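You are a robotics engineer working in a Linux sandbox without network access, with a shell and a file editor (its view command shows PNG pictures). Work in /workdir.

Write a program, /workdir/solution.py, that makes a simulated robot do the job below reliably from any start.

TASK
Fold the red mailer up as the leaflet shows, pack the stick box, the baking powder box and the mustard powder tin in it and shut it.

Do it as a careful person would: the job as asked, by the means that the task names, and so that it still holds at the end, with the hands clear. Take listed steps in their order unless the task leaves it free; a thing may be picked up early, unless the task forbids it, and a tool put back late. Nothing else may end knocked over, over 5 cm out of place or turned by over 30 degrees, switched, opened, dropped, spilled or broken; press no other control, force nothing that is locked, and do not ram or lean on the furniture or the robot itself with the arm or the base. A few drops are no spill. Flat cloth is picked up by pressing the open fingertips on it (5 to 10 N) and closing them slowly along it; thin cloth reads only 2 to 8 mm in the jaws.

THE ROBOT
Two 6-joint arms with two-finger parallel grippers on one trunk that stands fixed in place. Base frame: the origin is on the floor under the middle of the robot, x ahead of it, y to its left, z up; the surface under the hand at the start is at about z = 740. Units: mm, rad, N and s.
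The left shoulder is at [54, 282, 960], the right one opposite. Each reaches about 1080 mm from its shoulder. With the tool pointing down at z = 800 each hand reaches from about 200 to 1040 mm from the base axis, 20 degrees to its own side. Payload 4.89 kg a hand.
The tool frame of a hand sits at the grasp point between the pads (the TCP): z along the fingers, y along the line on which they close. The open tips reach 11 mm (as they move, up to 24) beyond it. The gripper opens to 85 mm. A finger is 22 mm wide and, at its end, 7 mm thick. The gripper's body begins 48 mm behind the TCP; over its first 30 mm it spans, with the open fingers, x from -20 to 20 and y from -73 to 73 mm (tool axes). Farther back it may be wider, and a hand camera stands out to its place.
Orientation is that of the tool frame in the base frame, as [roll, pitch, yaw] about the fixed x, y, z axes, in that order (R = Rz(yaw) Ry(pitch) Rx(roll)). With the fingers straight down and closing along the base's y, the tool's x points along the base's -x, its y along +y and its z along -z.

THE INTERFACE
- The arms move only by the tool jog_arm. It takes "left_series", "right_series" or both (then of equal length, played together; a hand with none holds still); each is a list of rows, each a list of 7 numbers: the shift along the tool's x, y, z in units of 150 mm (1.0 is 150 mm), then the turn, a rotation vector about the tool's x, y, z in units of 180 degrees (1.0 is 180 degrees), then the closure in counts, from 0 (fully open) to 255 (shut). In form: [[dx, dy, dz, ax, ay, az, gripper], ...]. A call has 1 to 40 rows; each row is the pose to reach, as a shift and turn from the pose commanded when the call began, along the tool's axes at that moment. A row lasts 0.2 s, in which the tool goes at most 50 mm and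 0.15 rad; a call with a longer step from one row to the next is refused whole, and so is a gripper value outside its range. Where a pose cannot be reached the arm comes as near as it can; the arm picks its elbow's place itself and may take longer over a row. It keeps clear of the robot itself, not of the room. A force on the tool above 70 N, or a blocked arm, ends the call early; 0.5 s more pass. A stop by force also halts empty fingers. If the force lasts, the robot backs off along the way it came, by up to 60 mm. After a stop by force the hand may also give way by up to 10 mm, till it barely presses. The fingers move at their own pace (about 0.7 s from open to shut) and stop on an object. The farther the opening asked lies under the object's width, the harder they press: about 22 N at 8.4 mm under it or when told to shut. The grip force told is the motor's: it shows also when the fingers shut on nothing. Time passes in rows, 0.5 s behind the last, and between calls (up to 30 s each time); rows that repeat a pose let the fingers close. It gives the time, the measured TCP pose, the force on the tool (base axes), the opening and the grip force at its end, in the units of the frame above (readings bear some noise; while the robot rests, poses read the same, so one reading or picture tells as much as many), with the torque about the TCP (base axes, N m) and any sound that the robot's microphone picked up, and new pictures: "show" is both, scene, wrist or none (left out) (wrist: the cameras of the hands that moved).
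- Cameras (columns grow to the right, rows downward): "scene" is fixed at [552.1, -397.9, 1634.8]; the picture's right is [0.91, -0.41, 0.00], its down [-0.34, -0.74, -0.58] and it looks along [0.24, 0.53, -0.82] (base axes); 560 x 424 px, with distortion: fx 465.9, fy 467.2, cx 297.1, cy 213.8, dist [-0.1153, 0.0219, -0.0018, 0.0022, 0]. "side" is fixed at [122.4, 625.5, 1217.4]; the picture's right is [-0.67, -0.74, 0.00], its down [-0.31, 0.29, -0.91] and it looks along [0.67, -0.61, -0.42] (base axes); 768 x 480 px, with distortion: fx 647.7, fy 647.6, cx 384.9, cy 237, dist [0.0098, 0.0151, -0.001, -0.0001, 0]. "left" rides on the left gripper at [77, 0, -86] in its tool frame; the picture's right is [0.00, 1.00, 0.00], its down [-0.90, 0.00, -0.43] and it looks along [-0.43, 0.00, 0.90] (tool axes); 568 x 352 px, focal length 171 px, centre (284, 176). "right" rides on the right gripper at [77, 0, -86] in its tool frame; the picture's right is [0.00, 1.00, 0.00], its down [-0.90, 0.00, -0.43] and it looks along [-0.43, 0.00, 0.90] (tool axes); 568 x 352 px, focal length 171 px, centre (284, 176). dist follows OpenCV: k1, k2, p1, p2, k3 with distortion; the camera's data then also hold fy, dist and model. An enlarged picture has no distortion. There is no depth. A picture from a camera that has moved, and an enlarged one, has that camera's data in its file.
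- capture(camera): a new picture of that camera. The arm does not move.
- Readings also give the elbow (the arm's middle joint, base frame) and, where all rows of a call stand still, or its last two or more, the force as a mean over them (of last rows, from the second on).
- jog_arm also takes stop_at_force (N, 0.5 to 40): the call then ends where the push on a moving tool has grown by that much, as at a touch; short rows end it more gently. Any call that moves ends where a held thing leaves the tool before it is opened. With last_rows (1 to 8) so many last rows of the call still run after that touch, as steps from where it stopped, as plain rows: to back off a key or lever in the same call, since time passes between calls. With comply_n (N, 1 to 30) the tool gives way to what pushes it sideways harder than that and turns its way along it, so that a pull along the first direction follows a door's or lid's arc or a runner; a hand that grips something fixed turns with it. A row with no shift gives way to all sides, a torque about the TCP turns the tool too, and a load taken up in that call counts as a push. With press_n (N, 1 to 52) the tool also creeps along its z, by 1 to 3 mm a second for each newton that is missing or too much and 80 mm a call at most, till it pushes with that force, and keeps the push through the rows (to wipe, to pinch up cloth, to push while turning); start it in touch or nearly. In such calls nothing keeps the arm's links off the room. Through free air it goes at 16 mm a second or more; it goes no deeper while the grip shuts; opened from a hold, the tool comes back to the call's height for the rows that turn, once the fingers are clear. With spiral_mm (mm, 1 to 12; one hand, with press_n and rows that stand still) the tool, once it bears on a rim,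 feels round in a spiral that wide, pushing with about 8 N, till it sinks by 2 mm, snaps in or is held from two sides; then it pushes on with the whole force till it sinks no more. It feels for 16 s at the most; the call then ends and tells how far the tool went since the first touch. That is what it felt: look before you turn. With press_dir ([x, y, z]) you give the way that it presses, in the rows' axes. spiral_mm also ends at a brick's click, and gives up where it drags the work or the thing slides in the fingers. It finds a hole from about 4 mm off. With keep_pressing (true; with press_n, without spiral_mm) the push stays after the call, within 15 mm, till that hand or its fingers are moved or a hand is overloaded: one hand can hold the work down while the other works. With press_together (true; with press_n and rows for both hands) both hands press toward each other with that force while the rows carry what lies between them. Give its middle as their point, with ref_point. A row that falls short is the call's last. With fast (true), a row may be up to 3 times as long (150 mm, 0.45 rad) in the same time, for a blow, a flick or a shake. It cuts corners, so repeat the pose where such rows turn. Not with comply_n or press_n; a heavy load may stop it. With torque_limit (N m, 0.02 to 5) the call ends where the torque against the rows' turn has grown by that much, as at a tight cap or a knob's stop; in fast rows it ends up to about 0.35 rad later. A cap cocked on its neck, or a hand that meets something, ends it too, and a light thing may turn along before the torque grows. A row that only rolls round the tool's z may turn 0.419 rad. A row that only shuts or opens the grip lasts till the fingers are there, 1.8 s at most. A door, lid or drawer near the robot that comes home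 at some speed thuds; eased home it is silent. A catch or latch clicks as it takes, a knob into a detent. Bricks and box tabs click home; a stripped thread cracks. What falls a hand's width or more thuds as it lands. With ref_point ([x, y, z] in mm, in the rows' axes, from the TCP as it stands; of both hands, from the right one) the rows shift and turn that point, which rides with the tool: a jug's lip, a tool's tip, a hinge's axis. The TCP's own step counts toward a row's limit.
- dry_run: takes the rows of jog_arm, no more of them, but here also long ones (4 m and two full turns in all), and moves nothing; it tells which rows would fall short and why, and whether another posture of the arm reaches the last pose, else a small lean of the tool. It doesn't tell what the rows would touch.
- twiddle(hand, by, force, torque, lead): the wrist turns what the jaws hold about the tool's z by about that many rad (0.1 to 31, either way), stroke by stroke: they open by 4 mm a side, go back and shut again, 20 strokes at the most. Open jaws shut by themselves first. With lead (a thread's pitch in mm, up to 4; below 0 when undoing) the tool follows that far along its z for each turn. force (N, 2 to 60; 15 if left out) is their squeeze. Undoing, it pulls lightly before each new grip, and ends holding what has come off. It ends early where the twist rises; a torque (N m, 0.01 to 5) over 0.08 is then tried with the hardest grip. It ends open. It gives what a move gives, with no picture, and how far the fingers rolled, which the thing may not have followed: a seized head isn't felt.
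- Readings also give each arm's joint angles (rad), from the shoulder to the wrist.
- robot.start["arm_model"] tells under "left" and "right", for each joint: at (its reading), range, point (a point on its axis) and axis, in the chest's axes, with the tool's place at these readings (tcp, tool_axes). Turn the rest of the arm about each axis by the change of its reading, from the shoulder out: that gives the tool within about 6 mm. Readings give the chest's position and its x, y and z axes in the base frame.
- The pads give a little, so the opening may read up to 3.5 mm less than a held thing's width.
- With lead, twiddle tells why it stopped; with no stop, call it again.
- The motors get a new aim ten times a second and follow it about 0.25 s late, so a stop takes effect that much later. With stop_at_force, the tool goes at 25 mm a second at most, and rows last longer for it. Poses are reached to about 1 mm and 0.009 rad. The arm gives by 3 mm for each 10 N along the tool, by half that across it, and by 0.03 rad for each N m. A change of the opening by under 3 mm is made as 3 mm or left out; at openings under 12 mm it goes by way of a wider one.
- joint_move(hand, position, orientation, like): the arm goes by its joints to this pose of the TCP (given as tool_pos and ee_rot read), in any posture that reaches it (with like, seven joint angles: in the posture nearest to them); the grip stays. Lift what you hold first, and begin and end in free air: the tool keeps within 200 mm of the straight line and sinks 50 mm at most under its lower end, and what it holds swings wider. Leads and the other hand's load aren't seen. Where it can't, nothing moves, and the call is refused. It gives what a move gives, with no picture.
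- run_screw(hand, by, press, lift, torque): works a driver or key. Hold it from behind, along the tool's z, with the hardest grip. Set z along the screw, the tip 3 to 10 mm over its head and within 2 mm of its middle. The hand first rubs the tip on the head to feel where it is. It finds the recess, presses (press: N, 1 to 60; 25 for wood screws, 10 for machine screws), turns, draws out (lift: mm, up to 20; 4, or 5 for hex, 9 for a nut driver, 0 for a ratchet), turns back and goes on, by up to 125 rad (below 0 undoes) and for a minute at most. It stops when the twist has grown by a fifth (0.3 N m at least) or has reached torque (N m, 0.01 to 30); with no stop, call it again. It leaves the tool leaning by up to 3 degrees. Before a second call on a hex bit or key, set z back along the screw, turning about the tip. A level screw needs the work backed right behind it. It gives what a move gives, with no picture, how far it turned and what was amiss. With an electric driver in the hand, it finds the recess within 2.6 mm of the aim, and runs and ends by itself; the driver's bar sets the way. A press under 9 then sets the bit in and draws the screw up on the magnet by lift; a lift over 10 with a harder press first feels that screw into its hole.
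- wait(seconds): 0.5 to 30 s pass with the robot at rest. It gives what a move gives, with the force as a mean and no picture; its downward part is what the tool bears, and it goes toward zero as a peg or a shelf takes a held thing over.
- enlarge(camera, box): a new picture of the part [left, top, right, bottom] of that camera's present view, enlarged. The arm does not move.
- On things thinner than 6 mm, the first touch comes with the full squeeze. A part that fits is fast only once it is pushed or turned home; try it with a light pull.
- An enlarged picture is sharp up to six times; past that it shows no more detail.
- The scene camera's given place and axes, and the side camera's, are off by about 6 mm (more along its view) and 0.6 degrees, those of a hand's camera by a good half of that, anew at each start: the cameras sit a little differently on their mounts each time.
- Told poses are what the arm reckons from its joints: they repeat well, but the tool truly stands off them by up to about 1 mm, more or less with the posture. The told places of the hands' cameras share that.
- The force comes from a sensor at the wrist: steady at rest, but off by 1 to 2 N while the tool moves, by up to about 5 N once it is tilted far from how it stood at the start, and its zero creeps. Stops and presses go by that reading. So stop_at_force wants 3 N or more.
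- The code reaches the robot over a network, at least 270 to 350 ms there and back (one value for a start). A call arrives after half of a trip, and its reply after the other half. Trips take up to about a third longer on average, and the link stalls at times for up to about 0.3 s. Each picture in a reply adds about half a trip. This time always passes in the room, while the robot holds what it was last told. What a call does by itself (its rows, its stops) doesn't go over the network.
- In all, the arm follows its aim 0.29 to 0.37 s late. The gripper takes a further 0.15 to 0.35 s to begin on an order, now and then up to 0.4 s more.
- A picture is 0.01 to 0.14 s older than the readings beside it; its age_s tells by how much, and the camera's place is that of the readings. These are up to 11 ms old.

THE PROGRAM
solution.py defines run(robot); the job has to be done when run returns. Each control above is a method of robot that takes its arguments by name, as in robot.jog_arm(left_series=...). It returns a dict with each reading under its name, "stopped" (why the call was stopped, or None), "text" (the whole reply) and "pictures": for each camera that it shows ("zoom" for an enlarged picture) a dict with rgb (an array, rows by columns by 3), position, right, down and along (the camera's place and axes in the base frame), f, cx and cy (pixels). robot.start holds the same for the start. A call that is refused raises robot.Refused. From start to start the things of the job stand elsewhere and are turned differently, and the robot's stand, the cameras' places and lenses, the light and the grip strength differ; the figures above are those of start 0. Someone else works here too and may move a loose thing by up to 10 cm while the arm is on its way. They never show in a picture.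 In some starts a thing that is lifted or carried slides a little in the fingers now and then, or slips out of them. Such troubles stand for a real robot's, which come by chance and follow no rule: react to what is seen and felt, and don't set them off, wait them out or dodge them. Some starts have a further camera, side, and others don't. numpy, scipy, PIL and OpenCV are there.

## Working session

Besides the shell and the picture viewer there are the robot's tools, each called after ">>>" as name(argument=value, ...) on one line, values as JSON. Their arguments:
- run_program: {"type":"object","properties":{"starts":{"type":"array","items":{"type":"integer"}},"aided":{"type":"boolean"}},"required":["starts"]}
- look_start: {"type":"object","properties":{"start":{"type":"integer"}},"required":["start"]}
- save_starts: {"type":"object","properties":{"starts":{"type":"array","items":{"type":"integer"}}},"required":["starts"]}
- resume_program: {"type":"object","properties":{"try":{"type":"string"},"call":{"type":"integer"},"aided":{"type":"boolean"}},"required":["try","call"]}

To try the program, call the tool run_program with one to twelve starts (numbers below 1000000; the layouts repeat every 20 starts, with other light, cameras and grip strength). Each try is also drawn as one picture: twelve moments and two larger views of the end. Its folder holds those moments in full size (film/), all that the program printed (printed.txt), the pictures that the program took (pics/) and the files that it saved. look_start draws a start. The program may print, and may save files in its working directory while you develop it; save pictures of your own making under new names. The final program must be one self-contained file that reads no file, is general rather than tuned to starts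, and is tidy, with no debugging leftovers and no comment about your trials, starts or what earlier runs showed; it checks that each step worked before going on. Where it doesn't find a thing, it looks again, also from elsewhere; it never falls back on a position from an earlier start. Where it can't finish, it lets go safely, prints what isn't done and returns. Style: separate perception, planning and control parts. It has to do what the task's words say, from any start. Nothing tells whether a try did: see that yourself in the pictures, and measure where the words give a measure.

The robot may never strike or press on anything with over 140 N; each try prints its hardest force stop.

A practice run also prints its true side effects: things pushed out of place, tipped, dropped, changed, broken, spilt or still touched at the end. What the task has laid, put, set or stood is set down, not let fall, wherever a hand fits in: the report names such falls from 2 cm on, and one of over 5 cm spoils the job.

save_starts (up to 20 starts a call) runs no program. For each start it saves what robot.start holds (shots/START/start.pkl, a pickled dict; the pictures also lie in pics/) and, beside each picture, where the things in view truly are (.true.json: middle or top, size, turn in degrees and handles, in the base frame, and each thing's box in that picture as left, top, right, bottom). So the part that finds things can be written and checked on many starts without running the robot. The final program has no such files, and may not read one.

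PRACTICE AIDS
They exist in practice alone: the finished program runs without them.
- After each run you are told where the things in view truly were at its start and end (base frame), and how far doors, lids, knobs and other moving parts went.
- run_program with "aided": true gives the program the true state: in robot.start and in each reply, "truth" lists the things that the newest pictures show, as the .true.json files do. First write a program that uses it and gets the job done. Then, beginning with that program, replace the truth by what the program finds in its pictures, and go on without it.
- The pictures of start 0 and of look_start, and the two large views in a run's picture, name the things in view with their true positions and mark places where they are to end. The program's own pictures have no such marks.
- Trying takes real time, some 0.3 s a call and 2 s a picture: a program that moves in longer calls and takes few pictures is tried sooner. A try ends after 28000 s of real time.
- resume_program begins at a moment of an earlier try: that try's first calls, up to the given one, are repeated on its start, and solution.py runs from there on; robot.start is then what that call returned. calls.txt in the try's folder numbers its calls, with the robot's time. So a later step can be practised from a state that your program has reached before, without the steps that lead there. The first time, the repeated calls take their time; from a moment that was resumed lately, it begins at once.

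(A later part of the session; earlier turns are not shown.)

```bash
cd /workdir; cat src/d_*.py
```

```text
# ======================================================================================
# Perception
# ======================================================================================

def sample(image, pixels):
    flat = (pixels.reshape(-1, pixels.shape[-2], 2) - 0.5).astype(np.float32)
    return cv2.remap(image, flat, None, cv2.INTER_LINEAR).reshape(pixels.shape[:-1] + image.shape[2:])


class View:
    """A picture from a hand's camera, with the table as white."""

    def __init__(self, hand, picture, tool, white, error):
        self.hand, self.picture, self.tool = hand, picture, tool
        self.f, self.centre = picture["f"], vec(picture["cx"], picture["cy"])
        self.size = vec(*picture["rgb"].shape[1::-1])
        self.colour = cv2.GaussianBlur(picture["rgb"].astype(np.float32) / np.float32(white), (0, 0), 0.7)
        r, g, b = self.colour.transpose(2, 0, 1)
        self.redness = r - g
        self.red = ((r - g) > 0.25 * (r + g) + 0.02) & ((r - b) > 0.2 * (r + b)) & (g - b < 0.4 * (r - g))
        black = (self.colour.max(2) < 0.36) & (np.ptp(self.colour, axis=2) < 0.07)
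        self.hidden = cv2.dilate(cv2.morphologyEx(np.uint8(black), cv2.MORPH_OPEN, np.ones((7, 7))), np.ones((7, 7))) > 0
        self.correct(error)

    def correct(self, error):
        """Take in the mounting error of the camera: a shift (mm) and a turn (degrees) along the tool's axes."""
        self.position = self.picture["position"] + self.tool.R @ error[:3]
        self.axes = np.array([self.picture[k] for k in ("right", "down", "along")]) @ rot(self.tool.R @ np.radians(error[3:])).T

    def hide(self, balls):
        """Leave out what these balls cover."""
        pixels, depth = self.project(balls[:, :3])
        cover = np.uint8(self.hidden)
        for pixel, radius in zip(pixels[depth > 60], (self.f * balls[:, 3] / depth)[depth > 60]):
            cv2.circle(cover, tuple(int(v) for v in pixel), int(radius), 1, -1)
        self.hidden = cover > 0

    def project(self, points):
        seen = (points - self.position) @ self.axes.T
        depth = np.maximum(seen[..., 2], 10)
        return self.centre + self.f * seen[..., :2] / depth[..., None], depth

    def rays(self, pixels):
        return np.c_[(pixels - self.centre) / self.f, np.ones(len(pixels))] @ self.axes

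    def inside(self, pixels, margin=1):
        return ((pixels > margin) & (pixels < self.size - margin)).all(-1)


def match_edges(view, mailer, search):
    """Marks on the model's visible borders of red, each with its normal in the picture and where the picture has it."""
    points = mailer.place(SOLID.mark_owners, SOLID.marks)
    pixels, depth = view.project(points)
    along = view.project(mailer.place(SOLID.mark_owners, SOLID.marks + SOLID.tangents))[0] - pixels
    normal = along[:, ::-1] * (1, -1) / (np.linalg.norm(along, axis=1, keepdims=True) + 1e-9)
    marks = np.flatnonzero(view.inside(pixels, 4) & (depth > 30))
    (near_a, red_a), (near_b, red_b) = (mailer.cast(view.position, view.rays(pixels[marks] + d * normal[marks])) for d in (0.1, -0.1))
    normal[marks[red_b]] *= -1  # from here on it points into the red
    marks = marks[(red_a != red_b) & (np.abs(np.minimum(near_a, near_b) - depth[marks]) < 2)]
    for distance in (1.5, -1.5):
        marks = marks[mailer.cast(view.position, view.rays(pixels[marks] + distance * normal[marks]))[1] == (distance > 0)]
    marks = marks[~view.hidden[tuple(pixels[marks].astype(int).T[::-1])]]
    pixels, normal = pixels[marks], normal[marks]
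    if not len(marks):
        return marks, normal, pixels, np.zeros(0, bool)
    offsets = np.arange(-search - 2, search + 2.1, 0.5)
    line = pixels[:, None] + offsets[:, None] * normal[:, None]
    profile = np.mean([sample(view.redness, line + d * normal[:, None, ::-1] * (1, -1)) for d in (-1.5, 0, 1.5)], axis=0)
    rise = profile[:, 6:] - profile[:, :-6]
    rows = np.arange(len(marks))
    best = 1 + (rise * np.exp(-0.5 * (offsets[3:-3] / (search + 1)) ** 2))[:, 1:-1].argmax(1)
    before, peak, after = (rise[rows, best + k] for k in (-1, 0, 1))
    fraction = np.clip((after - before) / (2 * (2 * peak - before - after) + 1e-9), -1, 1)
    found = pixels + (offsets[best + 3] + 0.5 * fraction)[:, None] * normal
    good = (peak >= np.maximum(before, after)) & (peak > np.maximum(0.03, 0.3 * profile[rows, best + 6]))
    good &= view.inside(found, 3) & (sample(np.float32(view.red), (found + 2 * normal)[None])[0] > 0.5)
    return marks, normal, found, good


Fit = namedtuple("Fit", "mailer error agreeing marks")  # the last two: how many marks the pictures bear out, of how many


def fit_edges(views, start, spread, error, error_spread=(0,) * 6, searches=(10, 6, 4, 2.5, 2.5)):
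    """Adjust the mailer, and if it has a spread the camera's error, till its edges lie on those in one camera's pictures."""
    centre, spread = np.r_[start.values(), error], np.r_[spread, error_spread]
    values, free = centre.copy(), np.flatnonzero(spread)

    def apply(values):
        for view in views:
            view.correct(values[-6:])
        return Mailer.from_values(values[:-6])

    def misses(values):
        mailer = apply(values)
        return np.concatenate([((view.project(mailer.place(SOLID.mark_owners[marks], SOLID.marks[marks]))[0] - found) * normal).sum(1)
                               for view, (marks, normal, found, _) in zip(views, matches)])

    for search in searches:
        mailer = apply(values)
        matches = [match_edges(view, mailer, search) for view in views]
        good, miss = np.concatenate([match[3] for match in matches]), misses(values)
        slopes = np.array([(misses(values + 0.01 * np.eye(len(values))[i]) - miss) / 0.01 for i in free]).T
        change = np.zeros(len(free))
        for _ in range(6):
            weights = 0.25 * good / (1 + ((miss + slopes @ change) / (0.35 * search)) ** 2) ** 2
            information = slopes.T @ (slopes * weights[:, None]) + np.diag(spread[free] ** -2.0)
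            change = -np.linalg.solve(information, slopes.T @ (weights * miss) + (values - centre)[free] / spread[free] ** 2)
        values[free] += change
    return Fit(apply(values), values[-6:], np.sum(good & (np.abs(miss + slopes @ change) < 1.5)), len(good))


def support(fit):
    return fit.agreeing / max(1, fit.marks)


def climb(score, values, steps, rounds=5):
    """Step along one value after another while the score rises, in ever smaller steps."""
    best = score(values)
    for size in 0.5 ** np.arange(rounds):
        for _ in range(12):
            before = best
            for i, sign in product(np.flatnonzero(steps), (1, -1)):
                trial = values + sign * size * steps * (np.arange(len(steps)) == i)
                result = score(trial)
                if result > best:
                    values, best = trial, result
            if best == before:
                break
    return values


def draw(shape, outlines):
    canvas = np.zeros(shape, np.uint8)
    for outline in outlines:
        cv2.fillConvexPoly(canvas, np.int32(np.clip(outline - 0.5, -2000, 2000) * 16), 1, shift=4)
    return canvas > 0


def silhouette(view, mailer, shrink=1):
    pixels = view.project(mailer.corners())[0] / shrink
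    return draw(tuple(view.size[::-1].astype(int) // shrink), np.split(pixels, SOLID.splits))


def outline_in(view, points):
    return cv2.convexHull(np.float32(view.project(points)[0]))[:, 0]


def mismatch(view, mailer):
    """The share of the model's silhouette that the picture belies, or that is missing from it. Packed things don't count."""
    model = silhouette(view, mailer)
    labels = cv2.connectedComponents(np.uint8(view.red))[1]
    seen = np.isin(labels, np.unique(labels[model & view.red]))
    seen |= model & draw(model.shape, [outline_in(view, mailer.frame.point(list(product(*zip(*PACKING_SPACE)))))])
    wrong = cv2.morphologyEx(np.uint8((seen != model) & ~view.hidden), cv2.MORPH_OPEN, np.ones((5, 5)))
    return wrong.sum() / max(1, (model & ~view.hidden).sum())


def fit_silhouette(view, prior, loose, wander):
    """A rough fit of the mailer's place and of the loose creases to the red in a picture."""
    weights = cv2.resize(np.float32(np.where(view.red, 1, -0.7) * ~view.hidden), tuple(view.size.astype(int) // 2), interpolation=cv2.INTER_AREA)
    centre, is_loose = prior.values(), np.array([name in loose for name in HINGES])
    cost = np.r_[np.full(4, 20 / wander), is_loose * 1.0]

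    def score(values):
        return weights[silhouette(view, Mailer.from_values(values), 2)].sum() - cost @ np.abs(values - centre)

    place = np.r_[wander / 2, wander / 2, 0, wander / 5, np.zeros(len(HINGES))]
    values = climb(score, centre, place, 3)
    for i in 4 + np.flatnonzero(is_loose):
        values = max((np.where(np.arange(len(values)) == i, angle, values) for angle in [values[i], *range(-40, 125, 8)]), key=score)
    return Mailer.from_values(climb(score, values, place / 2 + np.r_[np.zeros(4), 8 * is_loose]))


def locate_mailer(view, guesses, loose, error, wander):
    """The best of the fits that begin at these guesses and at the best silhouettes near them."""
    spread = np.r_[wander, wander, 0, wander / 2, [15 if name in loose else 4 for name in HINGES]]
    starts = guesses + [fit_silhouette(view, guess, loose, wander) for guess in guesses]
    fits = [fit_edges([view], start, spread, error) for start in starts]
    return max(fits, key=lambda fit: 2 * fit.agreeing - fit.marks - 1000 * mismatch(view, fit.mailer))


def table_white(picture, level):
    """The colour of the bare table in a picture that shows it."""
    view = View(None, picture, Pose(np.zeros(3), np.eye(3)), np.ones(3), np.zeros(6))
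    pixels = view.project(np.array(list(product(range(450, 950, 10), range(-450, 450, 10), [level]))))[0]
    colours = sample(view.colour, pixels[view.inside(pixels)][None])[0]
    bright = colours[colours.min(1) >= np.percentile(colours.min(1), 50)]
    unclipped = bright[bright.max(1) <= max(245, np.percentile(bright.max(1), 10))]
    return unit(np.median(unclipped, axis=0)) * np.linalg.norm(np.median(bright, axis=0))


def patches(view, thing, pale):
    """The pixels of each patch of a thing's colour; with `pale` also where a glare has bleached it."""
    hue, saturation, value = cv2.split(cv2.cvtColor(view.colour, cv2.COLOR_RGB2HSV))
    coloured = (hue > thing.hues[0] - 6 * pale) & (hue < thing.hues[1] + 6 * pale)
    coloured &= (saturation > thing.saturation * (0.45 if pale else 1)) & (value * saturation > 0.05) & ~view.hidden
    count, labels = cv2.connectedComponents(cv2.dilate(np.uint8(coloured), np.ones((5, 5))))
    sizes = np.bincount(labels[coloured], minlength=count)
    return [np.argwhere((labels == label) & coloured)[:, ::-1] for label in np.flatnonzero(sizes >= 25)]


def find_thing(view, thing, level, near=True):
    """Fits of a thing, lying at this level, to the patches of its colour: (overlap, frame), the best first."""
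    found, shape = [], view.hidden.shape
    for pixels in patches(view, thing, False) + (patches(view, thing, True) if near else []):
        hull = cv2.convexHull(np.int32(pixels))[:, 0] + 0.5
        rays = view.rays(hull)
        if rays[:, 2].max() > -0.1:
            continue
        flat = view.position + rays * (level + THING_HEIGHT - view.position[2]) / rays[:, 2:]
        middle, sizes, turn = cv2.minAreaRect(np.float32(flat[:, :2]))
        if not 0.35 < sizes[0] * sizes[1] / (thing.length * thing.width) < 3:
            continue
        patch = draw(shape, [hull])
        known = patch | ~view.hidden

        def overlap(values):
            outline = outline_in(view, thing_corners(thing, Frame(values[:3], np.radians(values[3]))))
            model = draw(shape, [outline]) & known
            return (model & patch).sum() / max((model | patch).sum(), 0.7 * cv2.contourArea(outline))

        values = climb(overlap, vec(*middle, level, turn + 90 * (sizes[1] > sizes[0])), vec(4, 4, 0, 4))
        found.append((overlap(values), Frame(values[:3], np.radians(values[3]))))
    return sorted(found, key=lambda fit: -fit[0])


def candidates(views, thing, table):
    """Places on the table where these views show a thing, those with the most and the best fits first."""
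    fits = [fit for view in views for fit in find_thing(view, thing, table.level, near=False) if table.holds(fit[1].origin)]
    places = []
    while fits:
        groups = [[fit for fit in fits if np.linalg.norm(fit[1].origin - frame.origin) < 35] for _, frame in fits]
        group = max(groups, key=lambda group: sum(overlap ** 3 for overlap, _ in group))
        places.append(max(group, key=lambda fit: fit[0])[1])
        fits = [fit for fit in fits if fit not in group]
    return places


class Table:
    """A map of the table top, drawn from pictures taken high above it."""

    CELL, ORIGIN, SHAPE = 4.0, vec(100, -800), (300, 400)

    def __init__(self, views, level):
        self.level = level
        cells = np.indices(self.SHAPE).transpose(1, 2, 0)
        points = np.dstack([self.ORIGIN + self.CELL * (cells + 0.5), np.full(self.SHAPE, level)])
        seen, red, bare = np.zeros((3, *self.SHAPE))
        for view in views:
            pixels = view.project(points)[0]
            shown = view.inside(pixels) & (sample(np.float32(view.hidden), pixels) == 0)
            colour = sample(view.colour, pixels)
            seen += shown
            red += shown * sample(np.float32(view.red), pixels)
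            bare += shown & (colour.min(2) > 0.5) & (np.ptp(colour, axis=2) < 0.16 * colour.max(2))
        self.seen, self.red, self.bare = seen > 0, red > 0.5 * seen, bare > 0.4 * seen
        top = cv2.morphologyEx(np.uint8(self.bare | self.red), cv2.MORPH_CLOSE, np.ones((3, 3)))
        count, labels, sizes, _ = cv2.connectedComponentsWithStats(cv2.morphologyEx(top, cv2.MORPH_OPEN, np.ones((9, 9))))
        if count < 2:
            raise Trouble("the table is not to be seen")
        top = labels == 1 + sizes[1:, cv2.CC_STAT_AREA].argmax()
        xs, ys = points[:, 0, 0], points[0, :, 1]
        self.front = np.median(xs[top.argmax(0)[top.any(0)]])
        near = top[(xs > self.front + 40) & (xs < self.front + 400)]
        self.right, self.left = np.median(ys[near.argmax(1)]), np.median(ys[::-1][near[:, ::-1].argmax(1)])
        self.back = np.median(xs[::-1][top[::-1].argmax(0)[top.any(0)]])

    def holds(self, points, margin=0):
        return bool(np.all((points[..., :2] > (self.front + margin, self.right + margin))
                           & (points[..., :2] < (self.back - margin, self.left - margin))))

    def cells(self, points):
        return (points[..., :2] - self.ORIGIN) / self.CELL

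    def find_blank(self):
        """The flat blank that covers the most red and the least else, and what share of it is red."""
        weights, best = np.float32(np.where(self.red, 1, -1) * self.seen), (-np.inf, None)
        for yaw in np.radians(np.arange(0, 360, 4)):
            corners = Mailer(Frame(np.zeros(3), yaw)).corners()[:, 1::-1] / self.CELL + 80.5
            template = np.float32(draw((161, 161), np.split(corners, SOLID.splits)))
            scores = cv2.filter2D(weights, -1, template, borderType=cv2.BORDER_CONSTANT) / template.sum()
            if scores.max() > best[0]:
                cell = np.unravel_index(scores.argmax(), self.SHAPE)
                best = scores.max(), Mailer(Frame((*(self.ORIGIN + self.CELL * np.add(cell, 0.5)), self.level), yaw))
        return best

    def find_leaflet(self, mailer):
        """End the usable top in front of the leaflet, which shows by its red drawings."""
        blank = np.uint8(draw(self.SHAPE, np.split(self.cells(mailer.corners())[:, ::-1], SOLID.splits)))
        drawings = cv2.erode(np.uint8(self.red), np.ones((3, 3))) > cv2.dilate(blank, np.ones((11, 11)))
        places = self.ORIGIN + self.CELL * np.argwhere(drawings)
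        places = places[(places[:, 0] > self.front + 300) & (places[:, 1] > self.right + 50) & (places[:, 1] < self.left - 50)]
        self.back = min([self.back, *(places[:, 0] - 50)])
```

```bash
cd /workdir; cat src/e_*.py
```

```text
# ======================================================================================
# Planning
# ======================================================================================
# Poses on the mailer are planned in its frame and for its right side; mirrored() gives the left side's.

WING, FRONT_EAR, BACK_EAR, OUTER, TOP, INNER = ((name, 1) for name in ("wing", "front ear", "back ear", "outer", "top", "inner"))
WALLS_UP = {name: 90 for name in ("front", "back", FRONT_EAR, BACK_EAR, OUTER, TOP, INNER)}
DOWN = leaning(0, 0, -EX)


def sided(name, side):
    return name if isinstance(name, str) else (name[0], name[1] * side)


def fingertips_at(point, R, width=0):
    return Pose(point - tip_reach(width) * R[:, 2], R, width)


def standing(point, R, height, width=0):
    """The fingertips over a point, their lowest corner at this height."""
    return fingertips_at(vec(*point[:2], height - (tip_corners(width) @ R.T)[:, 2].min()), R, width)


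def touching(name, angles, point, R, inside=False):
    """The shut fingertips against the outside of a panel, or against its inside."""
    normal = panel_axes(name, angles)[:, 2] * (1 if inside else -1)
    return fingertips_at(on_panel(name, angles, *point, CARD * inside) - normal * (tip_corners(0) @ R.T @ normal).min(), R)


def gaze(target, R, distance):
    """The pose in which the hand's camera has a target clear of the open fingers."""
    return Pose(target - R @ (distance * unit([-0.18, 0, 1]) + CAMERA_PLACE), R, MAX_OPENING)


def lookouts(frame, side):
    """Poses from which the arm on a side of the robot (+1: left) sees the whole mailer."""
    return [gaze(frame.point((0, 50, 30)) + 40 * side * EY, leaning(lean, 180 - side * towards, heading(180 - side * camera)), distance)
            for lean, towards, camera, distance in ((32, 65, 0, 350), (42, 30, -90, 350), (25, 80, 0, 420), (30, 0, 0, 380),
                                                    (45, 60, 0, 330), (15, 45, -45, 400))]


def thing_lookouts(arm, place):
    home = np.degrees(np.arctan2(*(arm.foot - place)[1::-1]))
    return [gaze(place, leaning(lean, home + towards, heading(home + camera)), 240)
            for lean, towards, camera in ((0, 0, 0), (30, 0, 0), (30, 60, 60), (30, -60, -60), (20, 0, 90), (20, 0, -90), (45, 0, 0))]


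def calibration_poses(arm, table, frame):
    """Looks at the blank with the hand leaning and turned in many ways, and from near and far."""
    side, middle = -arm.inward, frame.point((0, 60, 0))
    poses = [gaze(middle + vec(*offset, 0), leaning(lean, 180 - side * towards, heading(180 - side * camera)), distance)
             for offset, lean, towards, camera, distance in (
                 ((0, 0), 5, 0, 90, 380), ((-40, 60 * side), 35, 0, 90, 260), ((0, 0), 30, 90, 0, 360), ((-60, 0), 0, 0, 0, 220),
                 ((0, 0), 30, 0, 0, 400), ((0, 0), 35, 0, -90, 340), ((-40, 60 * side), 10, 0, -90, 240))]
    return [pose for pose in poses if min(arm.margin(pose), room(arm.balls(pose), table)) > 10]


def around(points, by):
    return np.vstack([points + by * vec(x, y, 0) for x, y in product((1, -1), repeat=2)])


def apart(a, b):
    """How far two frames lie apart, at the size of the blank."""
    return np.linalg.norm(a.origin - b.origin) + 150 * abs(wrap(a.yaw - b.yaw))


# A flat flap is pried up by friction on its cut edge, while the other hand presses on the anchor.
Flap = namedtuple("Flap", "name edge push lift most rest anchor press")
FRONT_FLAP = Flap("front", (25, FRONT_END), 22, 26, 124, 61, (15, 15), 45)
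WING_FLAP = Flap(WING, (WING_END, 189), 14, 22, 105, 54, (30, 190), 40)
INNER_FLAP = Flap(INNER, (INNER_END, -10), 10, 22, 145, 72, (-18, 0), 40)


def flap_angles(flap, angle):
    return {TOP: min(angle / 2, 12), INNER: angle - min(angle / 2, 12)} if flap.name == INNER else {flap.name: angle}


def flap_point(flap, radius):
    """The point of a flap that lies in line with its edge point, this far from the crease."""
    panel, edge = PANELS[flap.name], vec(*flap.edge, 0)
    return (edge + (radius - (edge - (*panel.hinge, 0)) @ panel.outward) * panel.outward)[:2]


def prying(flap, camera):
    """Ways of the upright, shut fingers: up with the flat edge and off it; then under the raised edge, over and away."""
    outward = PANELS[flap.name].outward
    R = axes(-EZ, camera * outward)

    def beside(angle, sink, out=0):
        edge = on_panel(flap.name, flap_angles(flap, angle), *flap.edge, 0)
        return fingertips_at(edge + (11 + out) * outward - min(sink, max(edge[2] - 1.5, 0)) * EZ, R)

    up = [beside(0, 0, 5), beside(30, 1), beside(40, 2), beside(50, 4), beside(50, -3, 6), beside(25, -24, 12)]
    under = [beside(0, -2, 5)] + [beside(angle, sink, -1.5) for angle, sink in ((18, 20), (26, 19), (36, 17), (50, 15), (65, 13), (80, 13))]
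    over = [touching(flap.name, flap_angles(flap, angle), flap_point(flap, 50), R) for angle in np.linspace(92, flap.most, 4)]
    off = [fingertips_at(vec(*flap_point(flap, 45), height) + 11 * outward, R) for height in (52, 110)]
    return up, under + over, over[-2::-1] + off


def handle_grip(flap, camera):
    """The way down onto a raised flap, from above, ending where it is pinched upright."""
    outward = PANELS[flap.name].outward
    R = axes(-EZ, camera * np.cross(EZ, outward))
    height = 66 if flap is FRONT_FLAP else 58
    return [Pose(vec(*flap_point(flap, out), height + up), R, width)
            for out, up, width in ((17, 45, MAX_OPENING), (17, -14, MAX_OPENING), (6, -10, 50), (0, -4, 10))]


def room(balls, table):
    """How far these balls keep from the leaflet, which leans back from the end of the usable top."""
    return (table.back + 20 + 0.5 * (balls[:, 2] - table.level) - balls[:, 0] - balls[:, 3]).min()


def plan_prying(arms, table, frame, flaps):
    """The flap, side, hand and hand postures with the most room for prying the blank as it lies."""
    best, most = None, 0
    for (flap, side), hand, camera in product(flaps, arms, (1, -1)):
        up, over, off = prying(flap, camera)
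        poses = [frame.pose(mirrored(pose, side)) for pose in (up[0], over[-1], off[-1])]
        balls = np.vstack([arms[hand].balls(pose) for pose in poses])
        ease = min(room(balls, table), *map(arms[hand].margin, poses))
        if ease < 0 or not table.holds(frame.point(vec(side * flap.anchor[0], flap.anchor[1], 0)), 20):
            continue
        bent = Mailer(frame, {sided(flap.name, side): flap.most})
        for lean, towards, turn in product((35, 45), range(0, 360, 20), (90, -90)):
            holding = standing(flap.anchor, leaning(lean, towards, heading(towards + turn)), 5)
            placed, arm = frame.pose(mirrored(holding, side)), arms[other(hand)]
            margin = min(arm.margin(placed), arm.margin(withdrawn(placed, 60)))
            if margin > 0:
                others = arm.balls(placed)
                high = others[others[:, 2] > table.level + 35]
                score = min(ease, margin, room(others, table), gap(balls, others) + 10, 45,
                            20 + 3 * (bent.distance(high[:, :3]) - high[:, 3]).min())
                score *= (1.5 if flap is FRONT_FLAP else 1) * (1.1 if camera > 0 else 1) * (1.15 if lean == 35 else 1)
                score *= 1 + min(gap(balls, others), 100) / 1000
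                if score > most:
                    best, most = (flap, side, hand, camera, holding.R), score
    if best is None:
        raise Trouble("no flap can be reached with both hands")
    return best


def working_frame(table):
    """Where the mailer is folded: between the arms, the lid away from the robot and short of the leaflet."""
    return Frame((min(max(590, table.front + 90), table.back - 300), 0, table.level), -np.pi / 2)


def drag_turns(mailer, goal):
    shortest = wrap(goal.yaw - mailer.frame.yaw)
    return [shortest] + [shortest - 2 * np.pi * np.sign(shortest)] * bool(abs(shortest) > 2.4)


def drag_frames(mailer, goal, table, turn, pull):
    """Frames that lead the blank to the goal, turning it about its middle and keeping it off the leaflet."""
    middle, corners = vec(0, 45, 0), mailer.frame.local(mailer.corners())
    a, b, frames = mailer.frame.point(middle), goal.point(middle), []
    for t in np.linspace(0, 1, 4 + int(abs(turn) / 0.1)):
        R = rot(EZ * (mailer.frame.yaw + t * turn))
        place = a + t * (b - a) - pull * np.sin(np.pi * t) * EX
        farthest = place[0] + ((corners - middle) @ R[0]).max()
        place[0] -= max(0, farthest - max(table.back, mailer.corners()[:, 0].max() - 200 * t))
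        frames.append(Frame(place - R @ middle, mailer.frame.yaw + t * turn))
    return frames


def plan_drag(arms, table, mailer, goal, flap, side):
    """The hand, its camera's side and the frames that take the blank farthest towards the goal by a raised flap."""
    best, most = None, 0
    for hand, camera, turn, pull in product(arms, (1, -1), drag_turns(mailer, goal), (0, 50, 100)):
        arm, way = arms[hand], [mirrored(pose, side) for pose in handle_grip(flap, camera)]
        frames, margins, spin = drag_frames(mailer, goal, table, turn, pull), [], arm.spin(mailer.frame.pose(way[-1]))
        for frame in frames:
            pose = frame.pose(way[-1])
            margin = min(arm.margin(pose), arm.margin(frame.pose(way[0])), room(arm.balls(pose), table))
            if margin < 0 or abs(arm.spin(pose) - spin) > 1 or not table.holds(frame.point(vec(0, 45, 0)), 50):
                break
            spin = arm.spin(pose)
            margins.append(margin)
        if len(margins) > 1:
            score = 1000 * len(margins) / len(frames) + min(*margins, 60) - pull / 10 - 5 * abs(turn)
            if score > most:
                best, most = (hand, camera, frames[:len(margins)]), score
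    if best is None:
        raise Trouble("the blank can't be drawn to the middle")
    return best


def wing_grip(back, wing, radius=25, width=0):
    """The fingers astride the raised wing, by which the lid and the back wall are lifted."""
    angles = {"back": back, WING: wing}
    R = panel_axes(WING, angles) @ axes(-EX, FRONT)
    return fingertips_at(on_panel(WING, angles, WING_X + radius, 189, CARD / 2), R, width)


def pushing_back_wall(angle):
    keys = np.array([(20, 60, 5, 70, 190), (45, 60, 22, 70, 190), (70, 58, 32, 70, 190),
                     (90, 55, 38, 65, 185), (120, 40, 35, 40, 138), (150, 30, 25, 20, 135)])
    lean, towards, x, y = (np.interp(angle, keys[:, 0], column) for column in keys.T[1:])
    return touching("lid", {"back": angle}, (x, y), leaning(lean, towards, -EX))


def pushing_front_wall(angle):
    R = leaning(np.interp(angle, (40, 90, 150), (40, 28, 15)), -75, FRONT)
    return touching("front", {"front": angle}, (-30, -WALL_Y - np.interp(angle, (40, 90), (54, 50))), R)


def pushing_ear(ear, angle):
    y = 1 if ear == BACK_EAR else -1
    R = leaning(np.interp(angle, (60, 160), (50, 44)), np.interp(angle, (60, 160), (0, -22 if y > 0 else 10)), FRONT)
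    point = EAR_X + np.interp(angle, (20, 70), (44, 37)), y * (WALL_Y + 13)
    return touching(ear, {"front": 80, "back": 80, ear: angle}, point, R)


def side_angles(outer, total, top):
    """The side's three creases, from the outer wall's angle and the inner wall's angle to the table."""
    return {OUTER: outer, TOP: top, INNER: total - outer - top}


def inner_wall_grip(outer, total, radius=64, width=0):
    angles = side_angles(outer, total, 6)
    R = axes(-panel_axes(INNER, angles)[:, 0], FRONT)
    return Pose(on_panel(INNER, angles, INNER_X + radius, -8, CARD / 2), R, width)


def rolling(outer, total):
    """One finger behind the outer wall and the other on the inner wall, which it rolls over the ears."""
    angles = side_angles(outer, total, np.interp(total, (240, 270), (11, 60)))
    a, b = on_panel(OUTER, angles, OUTER_X + 52, 5, 0), on_panel(INNER, angles, INNER_X + 42, 5, 0)
    a[2] = min(a[2], b[2])
    width, lean = np.linalg.norm(b - a), min(np.arctan2(b[2] - a[2], a[0] - b[0]), np.radians(62))
    R = axes(-vec(np.sin(lean), -np.tan(np.radians(24)), np.cos(lean)), FRONT)
    return fingertips_at(a + width / 2 * vec(-np.cos(lean), 0, np.sin(lean)) - 11 * R[:, 0], R, width)


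def locking(height, width):
    """The fingers down over the doubled wall, so that the palm can press its tabs home."""
    return standing((EAR_X, 12), rolling(90, 260).R, height, 12)._replace(width=width)


def on_ears(front, back):
    """The open fingertips on both ears of a side, with the front and back wall at these angles."""
    angles = {"front": front, "back": back, FRONT_EAR: 86, BACK_EAR: 86}
    a, b = on_panel(FRONT_EAR, angles, 139, -110.5, CARD / 2), on_panel(BACK_EAR, angles, 129, 116, CARD / 2)
    return fingertips_at((a + b) / 2, leaning(14, -45, EX), min(b[1] - a[1] - 5, MAX_OPENING))


def wall_grip(width):
    return standing((EAR_X, -18), leaning(25, -90, FRONT), 46, 10)._replace(width=width)


def pushing_wing(lid, angle):
    towards = np.interp(angle, (0, 90, 170), (15, -20, -55))
    return touching(WING, {**WALLS_UP, "lid": lid, WING: angle}, (137, 185), leaning(50, towards, heading(towards - 90)))


def flattening_wing(lid, angle):
    R = leaning(40, np.interp(angle, (-50, 90), (-40, -100)), FRONT)
    return touching(WING, {**WALLS_UP, "lid": lid, WING: angle}, (135, 190), R, inside=True)


def tuck_grip(lid, tuck, radius=62, width=0):
    angles = {**WALLS_UP, "lid": lid, "tuck": tuck}
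    return Pose(on_panel("tuck", angles, 10, TUCK_Y + radius, CARD / 2), axes(-panel_axes("tuck", angles)[:, 1], EX), width)


def lowering_lid(lid, tuck, radius):
    """One fingertip on the tuck flap, this far from its crease, and the other behind the lid."""
    angles = {**WALLS_UP, "lid": lid, "tuck": tuck}
    lean = max(lid + tuck / 2 - 90, -5)
    R = leaning(lean, -90, EX)
    across, normal = np.cross(EX, R[:, 2]) * -1, -panel_axes("lid", angles)[:, 2]
    tip = on_panel("tuck", angles, 0, TUCK_Y + radius, 0)
    width = np.clip((tip - on_panel("lid", angles, 0, TUCK_Y, 0)) @ normal / (across @ normal), 30, 80)
    return fingertips_at(tip - across * (width / 2 + np.clip(0.45 * (90 - lid - tuck + lean), 0, 4.5)), R, width)


def tucking(lid, tuck, on_tuck, on_lid):
    """The fingertips on the tuck flap and on the lid, these distances from the crease between them."""
    angles = {**WALLS_UP, "lid": lid, "tuck": tuck}
    a, b = on_panel("lid", angles, 0, TUCK_Y - on_lid, 0), on_panel("tuck", angles, 0, TUCK_Y + on_tuck, 0)
    return fingertips_at((a + b) / 2, axes(np.cross(EX, b - a), EX), np.linalg.norm(b - a))


def pressing_lid(lid, width):
    """The rear fingertip on the lid and the other in front of the box."""
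    R = leaning(12, -90, EX)
    return fingertips_at(on_panel("lid", {**WALLS_UP, "lid": lid}, 0, TUCK_Y - 40, 0) - np.cross(EX, R[:, 2]) * width / 2, R, width)




# Each thing is gripped with the camera towards `turn` from its length and the wrist leaning away from the camera.
# It is set down with the tool axes R where the open fingers fit in, and then pushed to its place.
Packing = namedtuple("Packing", "thing turn lean spot R push")
Push = namedtuple("Push", "R width way start gap goal")  # the fingertips keep `gap` behind the thing's middle
PACKINGS = (Packing(STICK_BOX, 180, 12, (5, -1), leaning(12, 0, -EX), Push(leaning(8, 90, FRONT), 50, EY, -35, 29, 34)),
            Packing(POWDER_BOX, 270, 0, (5, -19), leaning(0, 0, FRONT), Push(leaning(0, 0, FRONT), 0, EX, -47, 46, 42)),
            Packing(TIN, 0, 0, (-35, -19), leaning(8, 0, FRONT), None))
OVERHEAD = [Pose(vec(x, y, z), leaning(0, 0, FRONT), MAX_OPENING) for x, y, z in ((0, 37, 220), (60, 0, 170), (-60, 0, 170))]


def thing_grip(thing, frame, turn, lean, height):
    """The fingers shut on two sides of a thing, their lowest corner this high over its foot."""
    span = thing.length if turn % 180 == 90 else thing.width
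    return frame.pose(standing((0, 0), leaning(lean, turn + 180, heading(turn)), height, span))


def opened(grip, by=26):
    width = min(grip.width + by, MAX_OPENING)
    return withdrawn(grip, tip_reach(width) - tip_reach(grip.width), width)


def grip_ease(arm, table, mailer, others, grip):
    """The least room that a grip and the way down to it leave, in reach and to all that stands around."""
    balls, above = gripper_balls(opened(grip)), shifted(grip, 50 * EZ)
    around = [(thing_distance(thing, frame, balls[:, :3]) - balls[:, 3]).min() for thing, frame in others.items()]
    around.append((mailer.distance(balls[:, :3]) - balls[:, 3]).min())
    return min(arm.margin(grip), arm.margin(above), room(arm.balls(grip), table), 10 + 4 * min(around), 60)


def plan_packing_grip(arm, table, mailer, others, packing, frame):
    """The easiest grip from which a thing can be packed, or None."""
    turns = range(0, 360, 30) if packing.thing is TIN else (packing.turn, packing.turn + 180)
    grips = [thing_grip(packing.thing, frame, turn, packing.lean, 8) for turn in turns]
    grip = max(grips, key=lambda grip: grip_ease(arm, table, mailer, others, grip) - 3 * abs(arm.spin(grip)))
    return grip if grip_ease(arm, table, mailer, others, grip) > 0 else None


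def working_span(mailer, goal, table):
    """From where to where across the table the blank sweeps on its way to the goal, and the hands work there."""
    ys = [Mailer(frame).corners()[:, 1] for turn in drag_turns(mailer, goal) for frame in drag_frames(mailer, goal, table, turn, 0)]
    return min(np.min(ys) - 30, -300), max(np.max(ys) + 30, 300)


def intrusion(thing, frame, span):
    ys = thing_corners(thing, frame)[:, 1]
    return max(0, min(ys.max() - span[0], span[1] - ys.min()))


def plan_parking(arm, table, mailer, others, thing, frame, span):
    """The grip on a thing, a near spot outside the span that leaves room for the fingers, and the grip there."""
    grid = product(np.arange(table.front + 70, min(table.back - 60, 800), 20), np.arange(table.right + 55, table.left - 55, 10))
    spots = [Frame((x, y, table.level), 0) for x, y in grid if y * arm.inward < 0]
    spots = [spot for spot in spots if all(thing_distance(name, at, spot.origin) > thing.length / 2 + 45 for name, at in others.items())]
    spots.sort(key=lambda spot: np.linalg.norm(spot.origin - frame.origin) + 20 * intrusion(thing, spot, span))
    turns = range(0, 360, 30 if thing is TIN else 90 if thing.length < MAX_OPENING else 180)
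    for spot, lean in product(spots[:20], (0, 15, 30, 40)):
        def best(frame, turns):
            grips = {turn: thing_grip(thing, frame, turn, lean, 4) for turn in turns}
            return max((grip_ease(arm, table, mailer, others, grip) - 3 * abs(arm.spin(grip)) - grip.width / 5, turn, grip)
                       for turn, grip in grips.items())
        ease, turn, take = best(frame, turns)
        if ease > -10 and grip_ease(arm, table, mailer, others, take) > 5:
            put = best(spot, turns if thing is TIN else (turn, turn + 180))[2]
            if grip_ease(arm, table, mailer, others, put) > 0:
                return take, spot, put
    raise Trouble(f"the {thing.name} can't be moved aside")


def pushing_thing(push, place, along, height=9):
    """The pushing fingertips in line with a thing at this place in the box, this far along the way of the push."""
    return standing(place + (along - place @ push.way) * push.way, push.R, height, push.width)


def over_the_base(frame, at):
    return bool(np.all(np.abs(frame.local(at.origin)[:2]) < (EAR_X, WALL_Y)))


def fits_in(thing, frame):
    """Whether a thing at this place in the mailer's frame leaves room for the wings and the tuck flap."""
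    return bool(np.all((thing_corners(thing, frame) > PACKING_SPACE[0]) & (thing_corners(thing, frame) < PACKING_SPACE[1])))
```

```bash
cd /workdir; cat src/f_*.py
```

```text
# ======================================================================================
# Control
# ======================================================================================

class Hands:
    """Moves the two hands along poses given in the base frame, and takes their pictures."""

    def __init__(self, robot):
        self.robot, self.readings = robot, dict(robot.start)
        self.arms = {hand: Arm(model, robot.start["chest position"]) for hand, model in robot.start["arm_model"].items()}
        self.aim = {hand: self.measured(hand)._replace(width=min(self.opening(hand), MAX_OPENING)) for hand in self.arms}
        self.clicks = 0
        self.readings.update(size=robot.start["pictures"]["left"]["rgb"].shape[:2], f=robot.start["pictures"]["left"]["f"])

    def measured(self, hand):
        R = Rotation.from_euler("xyz", self.readings[hand + "_ee_rot"]).as_matrix()
        return Pose(vec(*self.readings[hand + "_tool_pos"]), R)

    def force(self, hand):
        return vec(*self.readings[hand + "_wrist_force"])

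    def opening(self, hand):
        return self.readings[hand + "_gripper_width"]

    def sync(self, hand, share=1.0):
        """Go on from where the hand really is, or from so far towards it."""
        aim, real = self.aim[hand], self.measured(hand)
        self.aim[hand] = Pose(aim.p + share * (real.p - aim.p), aim.R @ rot(share * rotvec(aim.R.T @ real.R)), aim.width)

    def rows(self, paths, step, turn):
        """The paths cut into rows that are short enough, with the opening changing evenly on the way."""
        last, rows = {hand: self.aim[hand] for hand in paths}, []
        for poses in zip(*paths.values()):
            ends = {hand: pose if pose.width is not None else pose._replace(width=last[hand].width)
                    for hand, pose in zip(paths, poses)}
            turns = {hand: rotvec(last[hand].R.T @ ends[hand].R) for hand in paths}
            count = int(np.ceil(max(max(np.linalg.norm(ends[hand].p - last[hand].p) / step,
                                        np.linalg.norm(turns[hand]) / turn, 1) for hand in paths) - 1e-6))
            for t in np.arange(1, count + 1) / count:
                rows.append({hand: Pose(a.p + t * (ends[hand].p - a.p), a.R @ rot(t * turns[hand]),
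                                        a.width + t * (ends[hand].width - a.width)) for hand, a in last.items()})
            last = ends
        return rows

    def _distance(self, row):
        return max(np.linalg.norm(pose.p - self.aim[hand].p) + 200 * np.linalg.norm(rotvec(pose.R.T @ self.aim[hand].R))
                   + abs(pose.width - self.opening(hand)) / 4 for hand, pose in row.items())

    def follow(self, paths, step=40, turn=0.14, **options):
        """Play paths ({hand: poses}) together. Tells whether a touch that was asked for ended them."""
        rows, interruptions = self.rows(paths, step, turn), 0
        while rows:
            batch = rows[:40]
            while any(np.linalg.norm(rotvec(self.aim[hand].R.T @ row[hand].R)) > 2.8 for row in batch for hand in row):
                batch = batch[:-1]
            series = {}
            for hand in paths:
                start = self.aim[hand]
                series[hand + "_series"] = [[*map(float, (row[hand].p - start.p) @ start.R / 150),
                                             *map(float, rotvec(start.R.T @ row[hand].R) / np.pi),
                                             int(round(np.clip(255 - 3 * row[hand].width, 0, 255)))] for row in batch]
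            reply = self.robot.jog_arm(**series, **options)
            self.readings.update(reply)
            self.clicks += sum(line.count("click") for line in reply["text"].splitlines() if line.startswith("heard"))
            self.aim.update(batch[-1])
            rows, stop, short = rows[len(batch):], reply["stopped"], "short by" in reply["text"]
            if stop or short or "press_n" in options:
                for hand in paths:
                    self.sync(hand)
            if stop and "left the tool" in stop and interruptions < 4:
                # Card that springs off the fingers ends a call like a thing that is lost: go on from here.
                interruptions += 1
                reached = min(range(len(batch)), key=lambda i: self._distance(batch[i]))
                for hand in paths:
                    self.aim[hand] = self.aim[hand]._replace(width=batch[reached][hand].width)
                rest = batch[min(reached + 1, len(batch) - 1):] + rows
                rows = self.rows({hand: [row[hand] for row in rest] for hand in paths}, step, turn)
            elif stop and "as was asked" in stop:
                return True
            elif stop:
                raise Trouble(stop)
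            elif short and self._distance({hand: pose._replace(width=self.opening(hand)) for hand, pose in batch[-1].items()}) > 15:
                raise Trouble("a pose is out of reach")
        return False

    def move(self, hand, *poses, **options):
        return self.follow({hand: poses}, **options)

    def set_opening(self, hand, width):
        self.move(hand, *[self.aim[hand]._replace(width=width)] * 2)

    def press(self, hand, newtons, direction=-EZ, rows=4, width=None, by=np.zeros(3), **options):
        pose = shifted(self.aim[hand], by, width)
        self.move(hand, *[pose] * rows, press_n=newtons, press_dir=list(map(float, unit(direction) @ pose.R)), **options)

    def route(self, hand, goal, height=0):
        """Poses that lead up to a height, across with the last joint staying in its range, and down to the goal."""
        arm, start = self.arms[hand], self.aim[hand]
        a, b = (Pose(vec(*pose.p[:2], max(pose.p[2], height)), pose.R) for pose in (start, goal))
        across = []
        for t in np.linspace(0, 1, 9)[1:]:
            p, z = a.p + t * (b.p - a.p), unit((1 - t) * a.R[:, 2] + t * b.R[:, 2])
            width = None if goal.width is None else start.width + min(1, 2 * t) * (goal.width - start.width)
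            across.append(Pose(p, arm.with_spin(p, z, (1 - t) * arm.spin(a) + t * arm.spin(b)), width))
        return [a] + across + [goal]

    def fly_both(self, goals, height=0):
        self.follow({hand: self.route(hand, goal, height) for hand, goal in goals.items()}, step=45)

    def picture(self, hand, points=None):
        """A picture from a hand's camera, of all that it sees or enlarged to what holds these points."""
        pose = self.measured(hand)
        height, width = self.readings["size"]
        box = np.array([0, 0, width, height], float)
        if points is not None:
            seen = ((points - pose.p) @ pose.R - CAMERA_PLACE) @ CAMERA_AXES.T
            pixels = self.readings["f"] * seen[:, :2] / np.maximum(seen[:, 2:], 30) + box[2:] / 2
            low, high = np.clip(pixels.min(0), 0, box[2:]), np.clip(pixels.max(0), 0, box[2:])
            half = box[2:] / 2 * np.clip(((high - low + 16) / box[2:]).max(), 0.2, 1)
            middle = np.clip((low + high) / 2, half, box[2:] - half)
            box = np.r_[middle - half, middle + half]
        return self.robot.enlarge(camera=hand, box=[int(v) for v in box])["pictures"]["zoom"], pose




Hold = namedtuple("Hold", "name width lift back")  # what a hand holds, and the opening and way by which it lets go


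class Bench:
    """What is known of the table, the mailer and the things, and the hands' ways of looking at and handling them."""

    def __init__(self, robot):
        self.hands = Hands(robot)
        self.arms = self.hands.arms
        self.white = {hand: table_white(robot.start["pictures"][hand], TABLE_LEVEL) for hand in self.arms}
        self.errors = {hand: np.zeros(6) for hand in self.arms}
        self.table = self.mailer = None
        self.things = {}
        self.holds = {}

    def angle(self, name, side=1):
        return self.mailer.angles[sided(name, side)]

    def expect(self, angles, side=1):
        self.mailer = self.mailer.folded({sided(name, side): angle for name, angle in angles.items()})

    def placed(self, pose, side=1):
        return self.mailer.frame.pose(mirrored(pose, side))

    def others(self, thing):
        return {name: frame for name, frame in self.things.items() if name is not thing}

    # ---- moving

    def clearances(self, hand, pose):
        """The room to the card, to things on the table, to the leaflet, to the other arm and to the arm's limits."""
        balls = self.arms[hand].balls(pose)
        others = self.arms[other(hand)].balls(self.hands.aim[other(hand)])
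        return vec((self.mailer.distance(balls[:, :3]) - balls[:, 3]).min(),
                   (balls[:, 2] - balls[:, 3]).min() - TABLE_LEVEL - THING_HEIGHT,
                   room(balls, self.table), gap(balls, others), self.arms[hand].margin(pose))

    def travel(self, hand, goal):
        """Let go of what the hand holds and go to a pose by the lowest route that is clear."""
        self.release(hand)
        ends = self.hands.aim[hand], goal._replace(width=self.hands.aim[hand].width if goal.width is None else goal.width)
        if np.linalg.norm(ends[0].p - goal.p) < 2 and np.allclose(ends[0].R, goal.R, atol=0.01) and ends[0].width == ends[1].width:
            return
        at_ends = [self.clearances(hand, end) for end in ends]

        def spare(pose):
            wanted = [free + 0.25 * np.linalg.norm(pose.p - end.p) for end, free in zip(ends, at_ends)]
            return (self.clearances(hand, pose) - np.minimum(np.minimum(*wanted), 20)).min() + 4

        best, most = None, -np.inf
        for height in (0, 70, 120, 170, 230, 290, 350):
            route = self.hands.route(hand, ends[1], TABLE_LEVEL + height)
            least = min(spare(row[hand]) for row in self.hands.rows({hand: route}, 20, 0.2))
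            if least > most:
                best, most = route, least
            if least >= 0:
                break
        self.hands.move(hand, *best, step=45)
        self.hands.sync(hand, 0.5)

    def rest(self, hand):
        self.travel(hand, Pose(vec(450, -480 * self.arms[hand].inward, TABLE_LEVEL + 340), DOWN))

    def work(self, side, poses, **options):
        """Move a side's hand along poses that are planned on the mailer."""
        return self.hands.move(HANDS[side], *[self.placed(pose, side) for pose in poses], **options)

    def reach(self, side, pose):
        self.travel(HANDS[side], self.placed(pose, side))

    def draw_back(self, hand, by, width=None):
        if width is not None:
            self.hands.set_opening(hand, width)
        self.hands.move(hand, withdrawn(self.hands.aim[hand], by))

    # ---- looking

    def view(self, hand, points=None):
        view = View(hand, *self.hands.picture(hand, points), self.white[hand], self.errors[hand])
        view.hide(self.arms[other(hand)].balls(self.hands.aim[other(hand)]))
        return view

    def survey(self, offset=0):
        """Pictures of the whole table from high above."""
        views = []
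        for x in (520 + offset, 740 + offset):
            self.hands.fly_both({hand: Pose(vec(x, -(260 + offset) * arm.inward, TABLE_LEVEL + 440), DOWN, MAX_OPENING)
                                 for hand, arm in self.arms.items()}, TABLE_LEVEL + 340)
            views += [self.view(hand) for hand in self.arms]
        return views

    def calibrate(self, hand):
        """Find a camera's mounting error and the blank's place from pictures of it taken from all round."""
        self.rest(other(hand))
        views = []
        for pose in calibration_poses(self.arms[hand], self.table, self.mailer.frame):
            self.travel(hand, pose)
            views.append(self.view(hand, around(self.mailer.corners(), 10)))
        start = fit_silhouette(views[0], self.mailer, (), 30)
        fit = fit_edges(views, start, np.r_[20, 20, 0, 5, np.zeros(len(HINGES))], np.zeros(6),
                        (4, 4, 4, 0.5, 0.5, 0.5), (24, 14, 8, 4, 4, 2.5, 2.5))
        if support(fit) < 0.65:
            raise Trouble("the pictures of the blank don't agree")
        self.mailer, self.errors[hand] = fit.mailer, fit.error

    def look(self, hand, loose=(), wander=8, otherwise=None):
        """Measure anew where the mailer lies and how its loose creases stand, from further places if need be.

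        `otherwise` is a second guess at the mailer, for a move that may have gone either way."""
        poses = lookouts(self.mailer.frame, -self.arms[hand].inward)
        for pose in [pose for pose in poses if self.clearances(hand, pose).min() > 5]:
            self.travel(hand, pose)
            view = self.view(hand, around(self.mailer.corners(), 2 * wander))
            if self.locate(view, loose, wander, otherwise):
                return
            wander = max(50, 2 * wander)
        raise Trouble("the mailer isn't to be made out")

    def locate(self, view, loose=(), wander=8, otherwise=None):
        fit = locate_mailer(view, [self.mailer] + [otherwise] * bool(otherwise), loose, self.errors[view.hand], wander)
        good = support(fit) > 0.6 and mismatch(view, fit.mailer) < 0.05
        if good:
            self.mailer = fit.mailer
        return good

    def glance(self, hand, thing, radius, level=TABLE_LEVEL):
        """Look for a thing near its last place from where the hand is. Tells whether it was seen."""
        last = self.things[thing].origin
        fits = find_thing(self.view(hand, around(last[None], radius + thing.length / 2)), thing, level)
        fits = [frame for overlap, frame in fits if overlap > 0.78 and np.linalg.norm(frame.origin - last) < radius]
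        if fits:
            self.things[thing] = fits[0]
        return bool(fits)

    def hand_for(self, thing):
        return "left" if self.things[thing].origin[1] > 0 else "right"

    def sight(self, thing):
        """Look at a thing from near by, from further sides if need be. Tells whether it was seen."""
        hand = self.hand_for(thing)
        poses = [pose for pose in thing_lookouts(self.arms[hand], self.things[thing].origin) if self.clearances(hand, pose).min() > 10]
        for pose in poses[:4]:
            self.travel(hand, pose)
            if self.glance(hand, thing, 130):
                return True
        return False

    def search(self, thing, views=None):
        """Find a thing anywhere on the table."""
        for offset in (0, -70, 70):
            for frame in candidates(views or self.survey(offset), thing, self.table)[:3]:
                self.things[thing] = frame
                if self.sight(thing):
                    return
            self.things.pop(thing, None)
            views = None
        raise Trouble(f"the {thing.name} isn't to be found")

    # ---- holding the mailer

    def holds_by(self, hand, name):
        return hand in self.holds and self.holds[hand].name == name

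    def hold_down(self, hand, name, pose, newtons, back=60):
        """Press the card on the table with the shut fingertips. Tells whether the hold is a new one."""
        if self.holds_by(hand, name):
            return False
        self.travel(hand, withdrawn(pose, back))
        self.hands.move(hand, pose)
        free = self.hands.force(hand)
        self.holds[hand] = Hold(name, None, 30, back)
        self.hands.press(hand, newtons, rows=8)
        strain = (self.hands.force(hand) - free) * (0.25, 0.25, 0)
        self.hands.press(hand, newtons, rows=5, by=strain, keep_pressing=True)
        return True

    def hold_wall(self, side, grip):
        """Pinch a finished side wall. Tells whether the hold is a new one."""
        hand = HANDS[side]
        if self.holds_by(hand, "wall"):
            return False
        self.reach(side, withdrawn(grip._replace(width=30), 60))
        self.holds[hand] = Hold("wall", 24, 0, 80)
        self.work(side, [grip._replace(width=30)], step=20)
        self.pinch(hand, "side wall", 6, 16)
        return True

    def pinch(self, hand, name, least, most):
        self.hands.set_opening(hand, 0)
        if not least <= self.hands.opening(hand) <= most:
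            raise Trouble(f"the fingers missed the {name}")

    def release(self, hand):
        if hand in self.holds:
            hold = self.holds.pop(hand)
            if hold.width:
                self.hands.set_opening(hand, hold.width)
            if hold.lift:
                self.hands.move(hand, shifted(self.hands.aim[hand], hold.lift * EZ), step=15)
                self.hands.sync(hand)
            if hold.back:
                self.draw_back(hand, hold.back)

    def let_go(self, hand):
        """From wherever a step has ended: set down or let go what the hand holds, and take it up and away."""
        self.hands.sync(hand)
        if hand in self.holds and self.holds[hand].name in THINGS:
            self.lower(hand, shifted(self.hands.aim[hand], -120 * EZ))
        elif hand not in self.holds and self.hands.aim[hand].width < 1 < self.hands.opening(hand):
            self.hands.set_opening(hand, min(self.hands.opening(hand) + 25, MAX_OPENING))
        self.release(hand)
        if self.hands.aim[hand].p[2] < TABLE_LEVEL + 240:
            self.draw_back(hand, 70)

    # ---- handling things

    def carries(self, hand, span):
        return abs(self.hands.opening(hand) - span) < 5

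    def pick(self, thing, plan):
        """Take a thing by the grip that plan(hand) gives for where it is last seen, just before the fingers go down."""
        if thing not in self.things or not self.sight(thing):
            self.search(thing)
        for _ in range(4):
            hand, seen = self.hand_for(thing), self.things[thing]
            self.travel(hand, shifted(opened(plan(hand)), 50 * EZ))
            if not self.glance(hand, thing, 130) and not self.sight(thing):
                self.search(thing)
            if np.linalg.norm(self.things[thing].origin - seen.origin) < 4:
                break
        grip = plan(hand)
        self.travel(hand, shifted(opened(grip), 35 * EZ))
        blocked = self.hands.move(hand, opened(grip), step=10, stop_at_force=6)
        if not blocked:
            self.hands.move(hand, grip._replace(width=0), grip._replace(width=0))
        if blocked or not self.carries(hand, grip.width):
            self.hands.set_opening(hand, opened(grip).width)
            self.hands.move(hand, shifted(self.hands.aim[hand], 60 * EZ))
            raise Trouble(f"the fingers missed the {thing.name}")
        self.holds[hand] = Hold(thing, grip.width + 5, 60, 0)
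        return hand, grip

    def carry(self, hand, span, *poses):
        self.hands.move(hand, *[pose._replace(width=0) for pose in poses], step=30)
        if not self.carries(hand, span):
            thing = self.holds.pop(hand).name
            raise Trouble(f"the {thing.name} slipped out of the fingers")

    def lower(self, hand, pose):
        """Lower what the hand holds till it bears. Tells how far above the pose that is."""
        self.hands.move(hand, shifted(pose, -3 * EZ, 0), step=6, stop_at_force=4)
        return self.hands.aim[hand].p[2] - pose.p[2]
```

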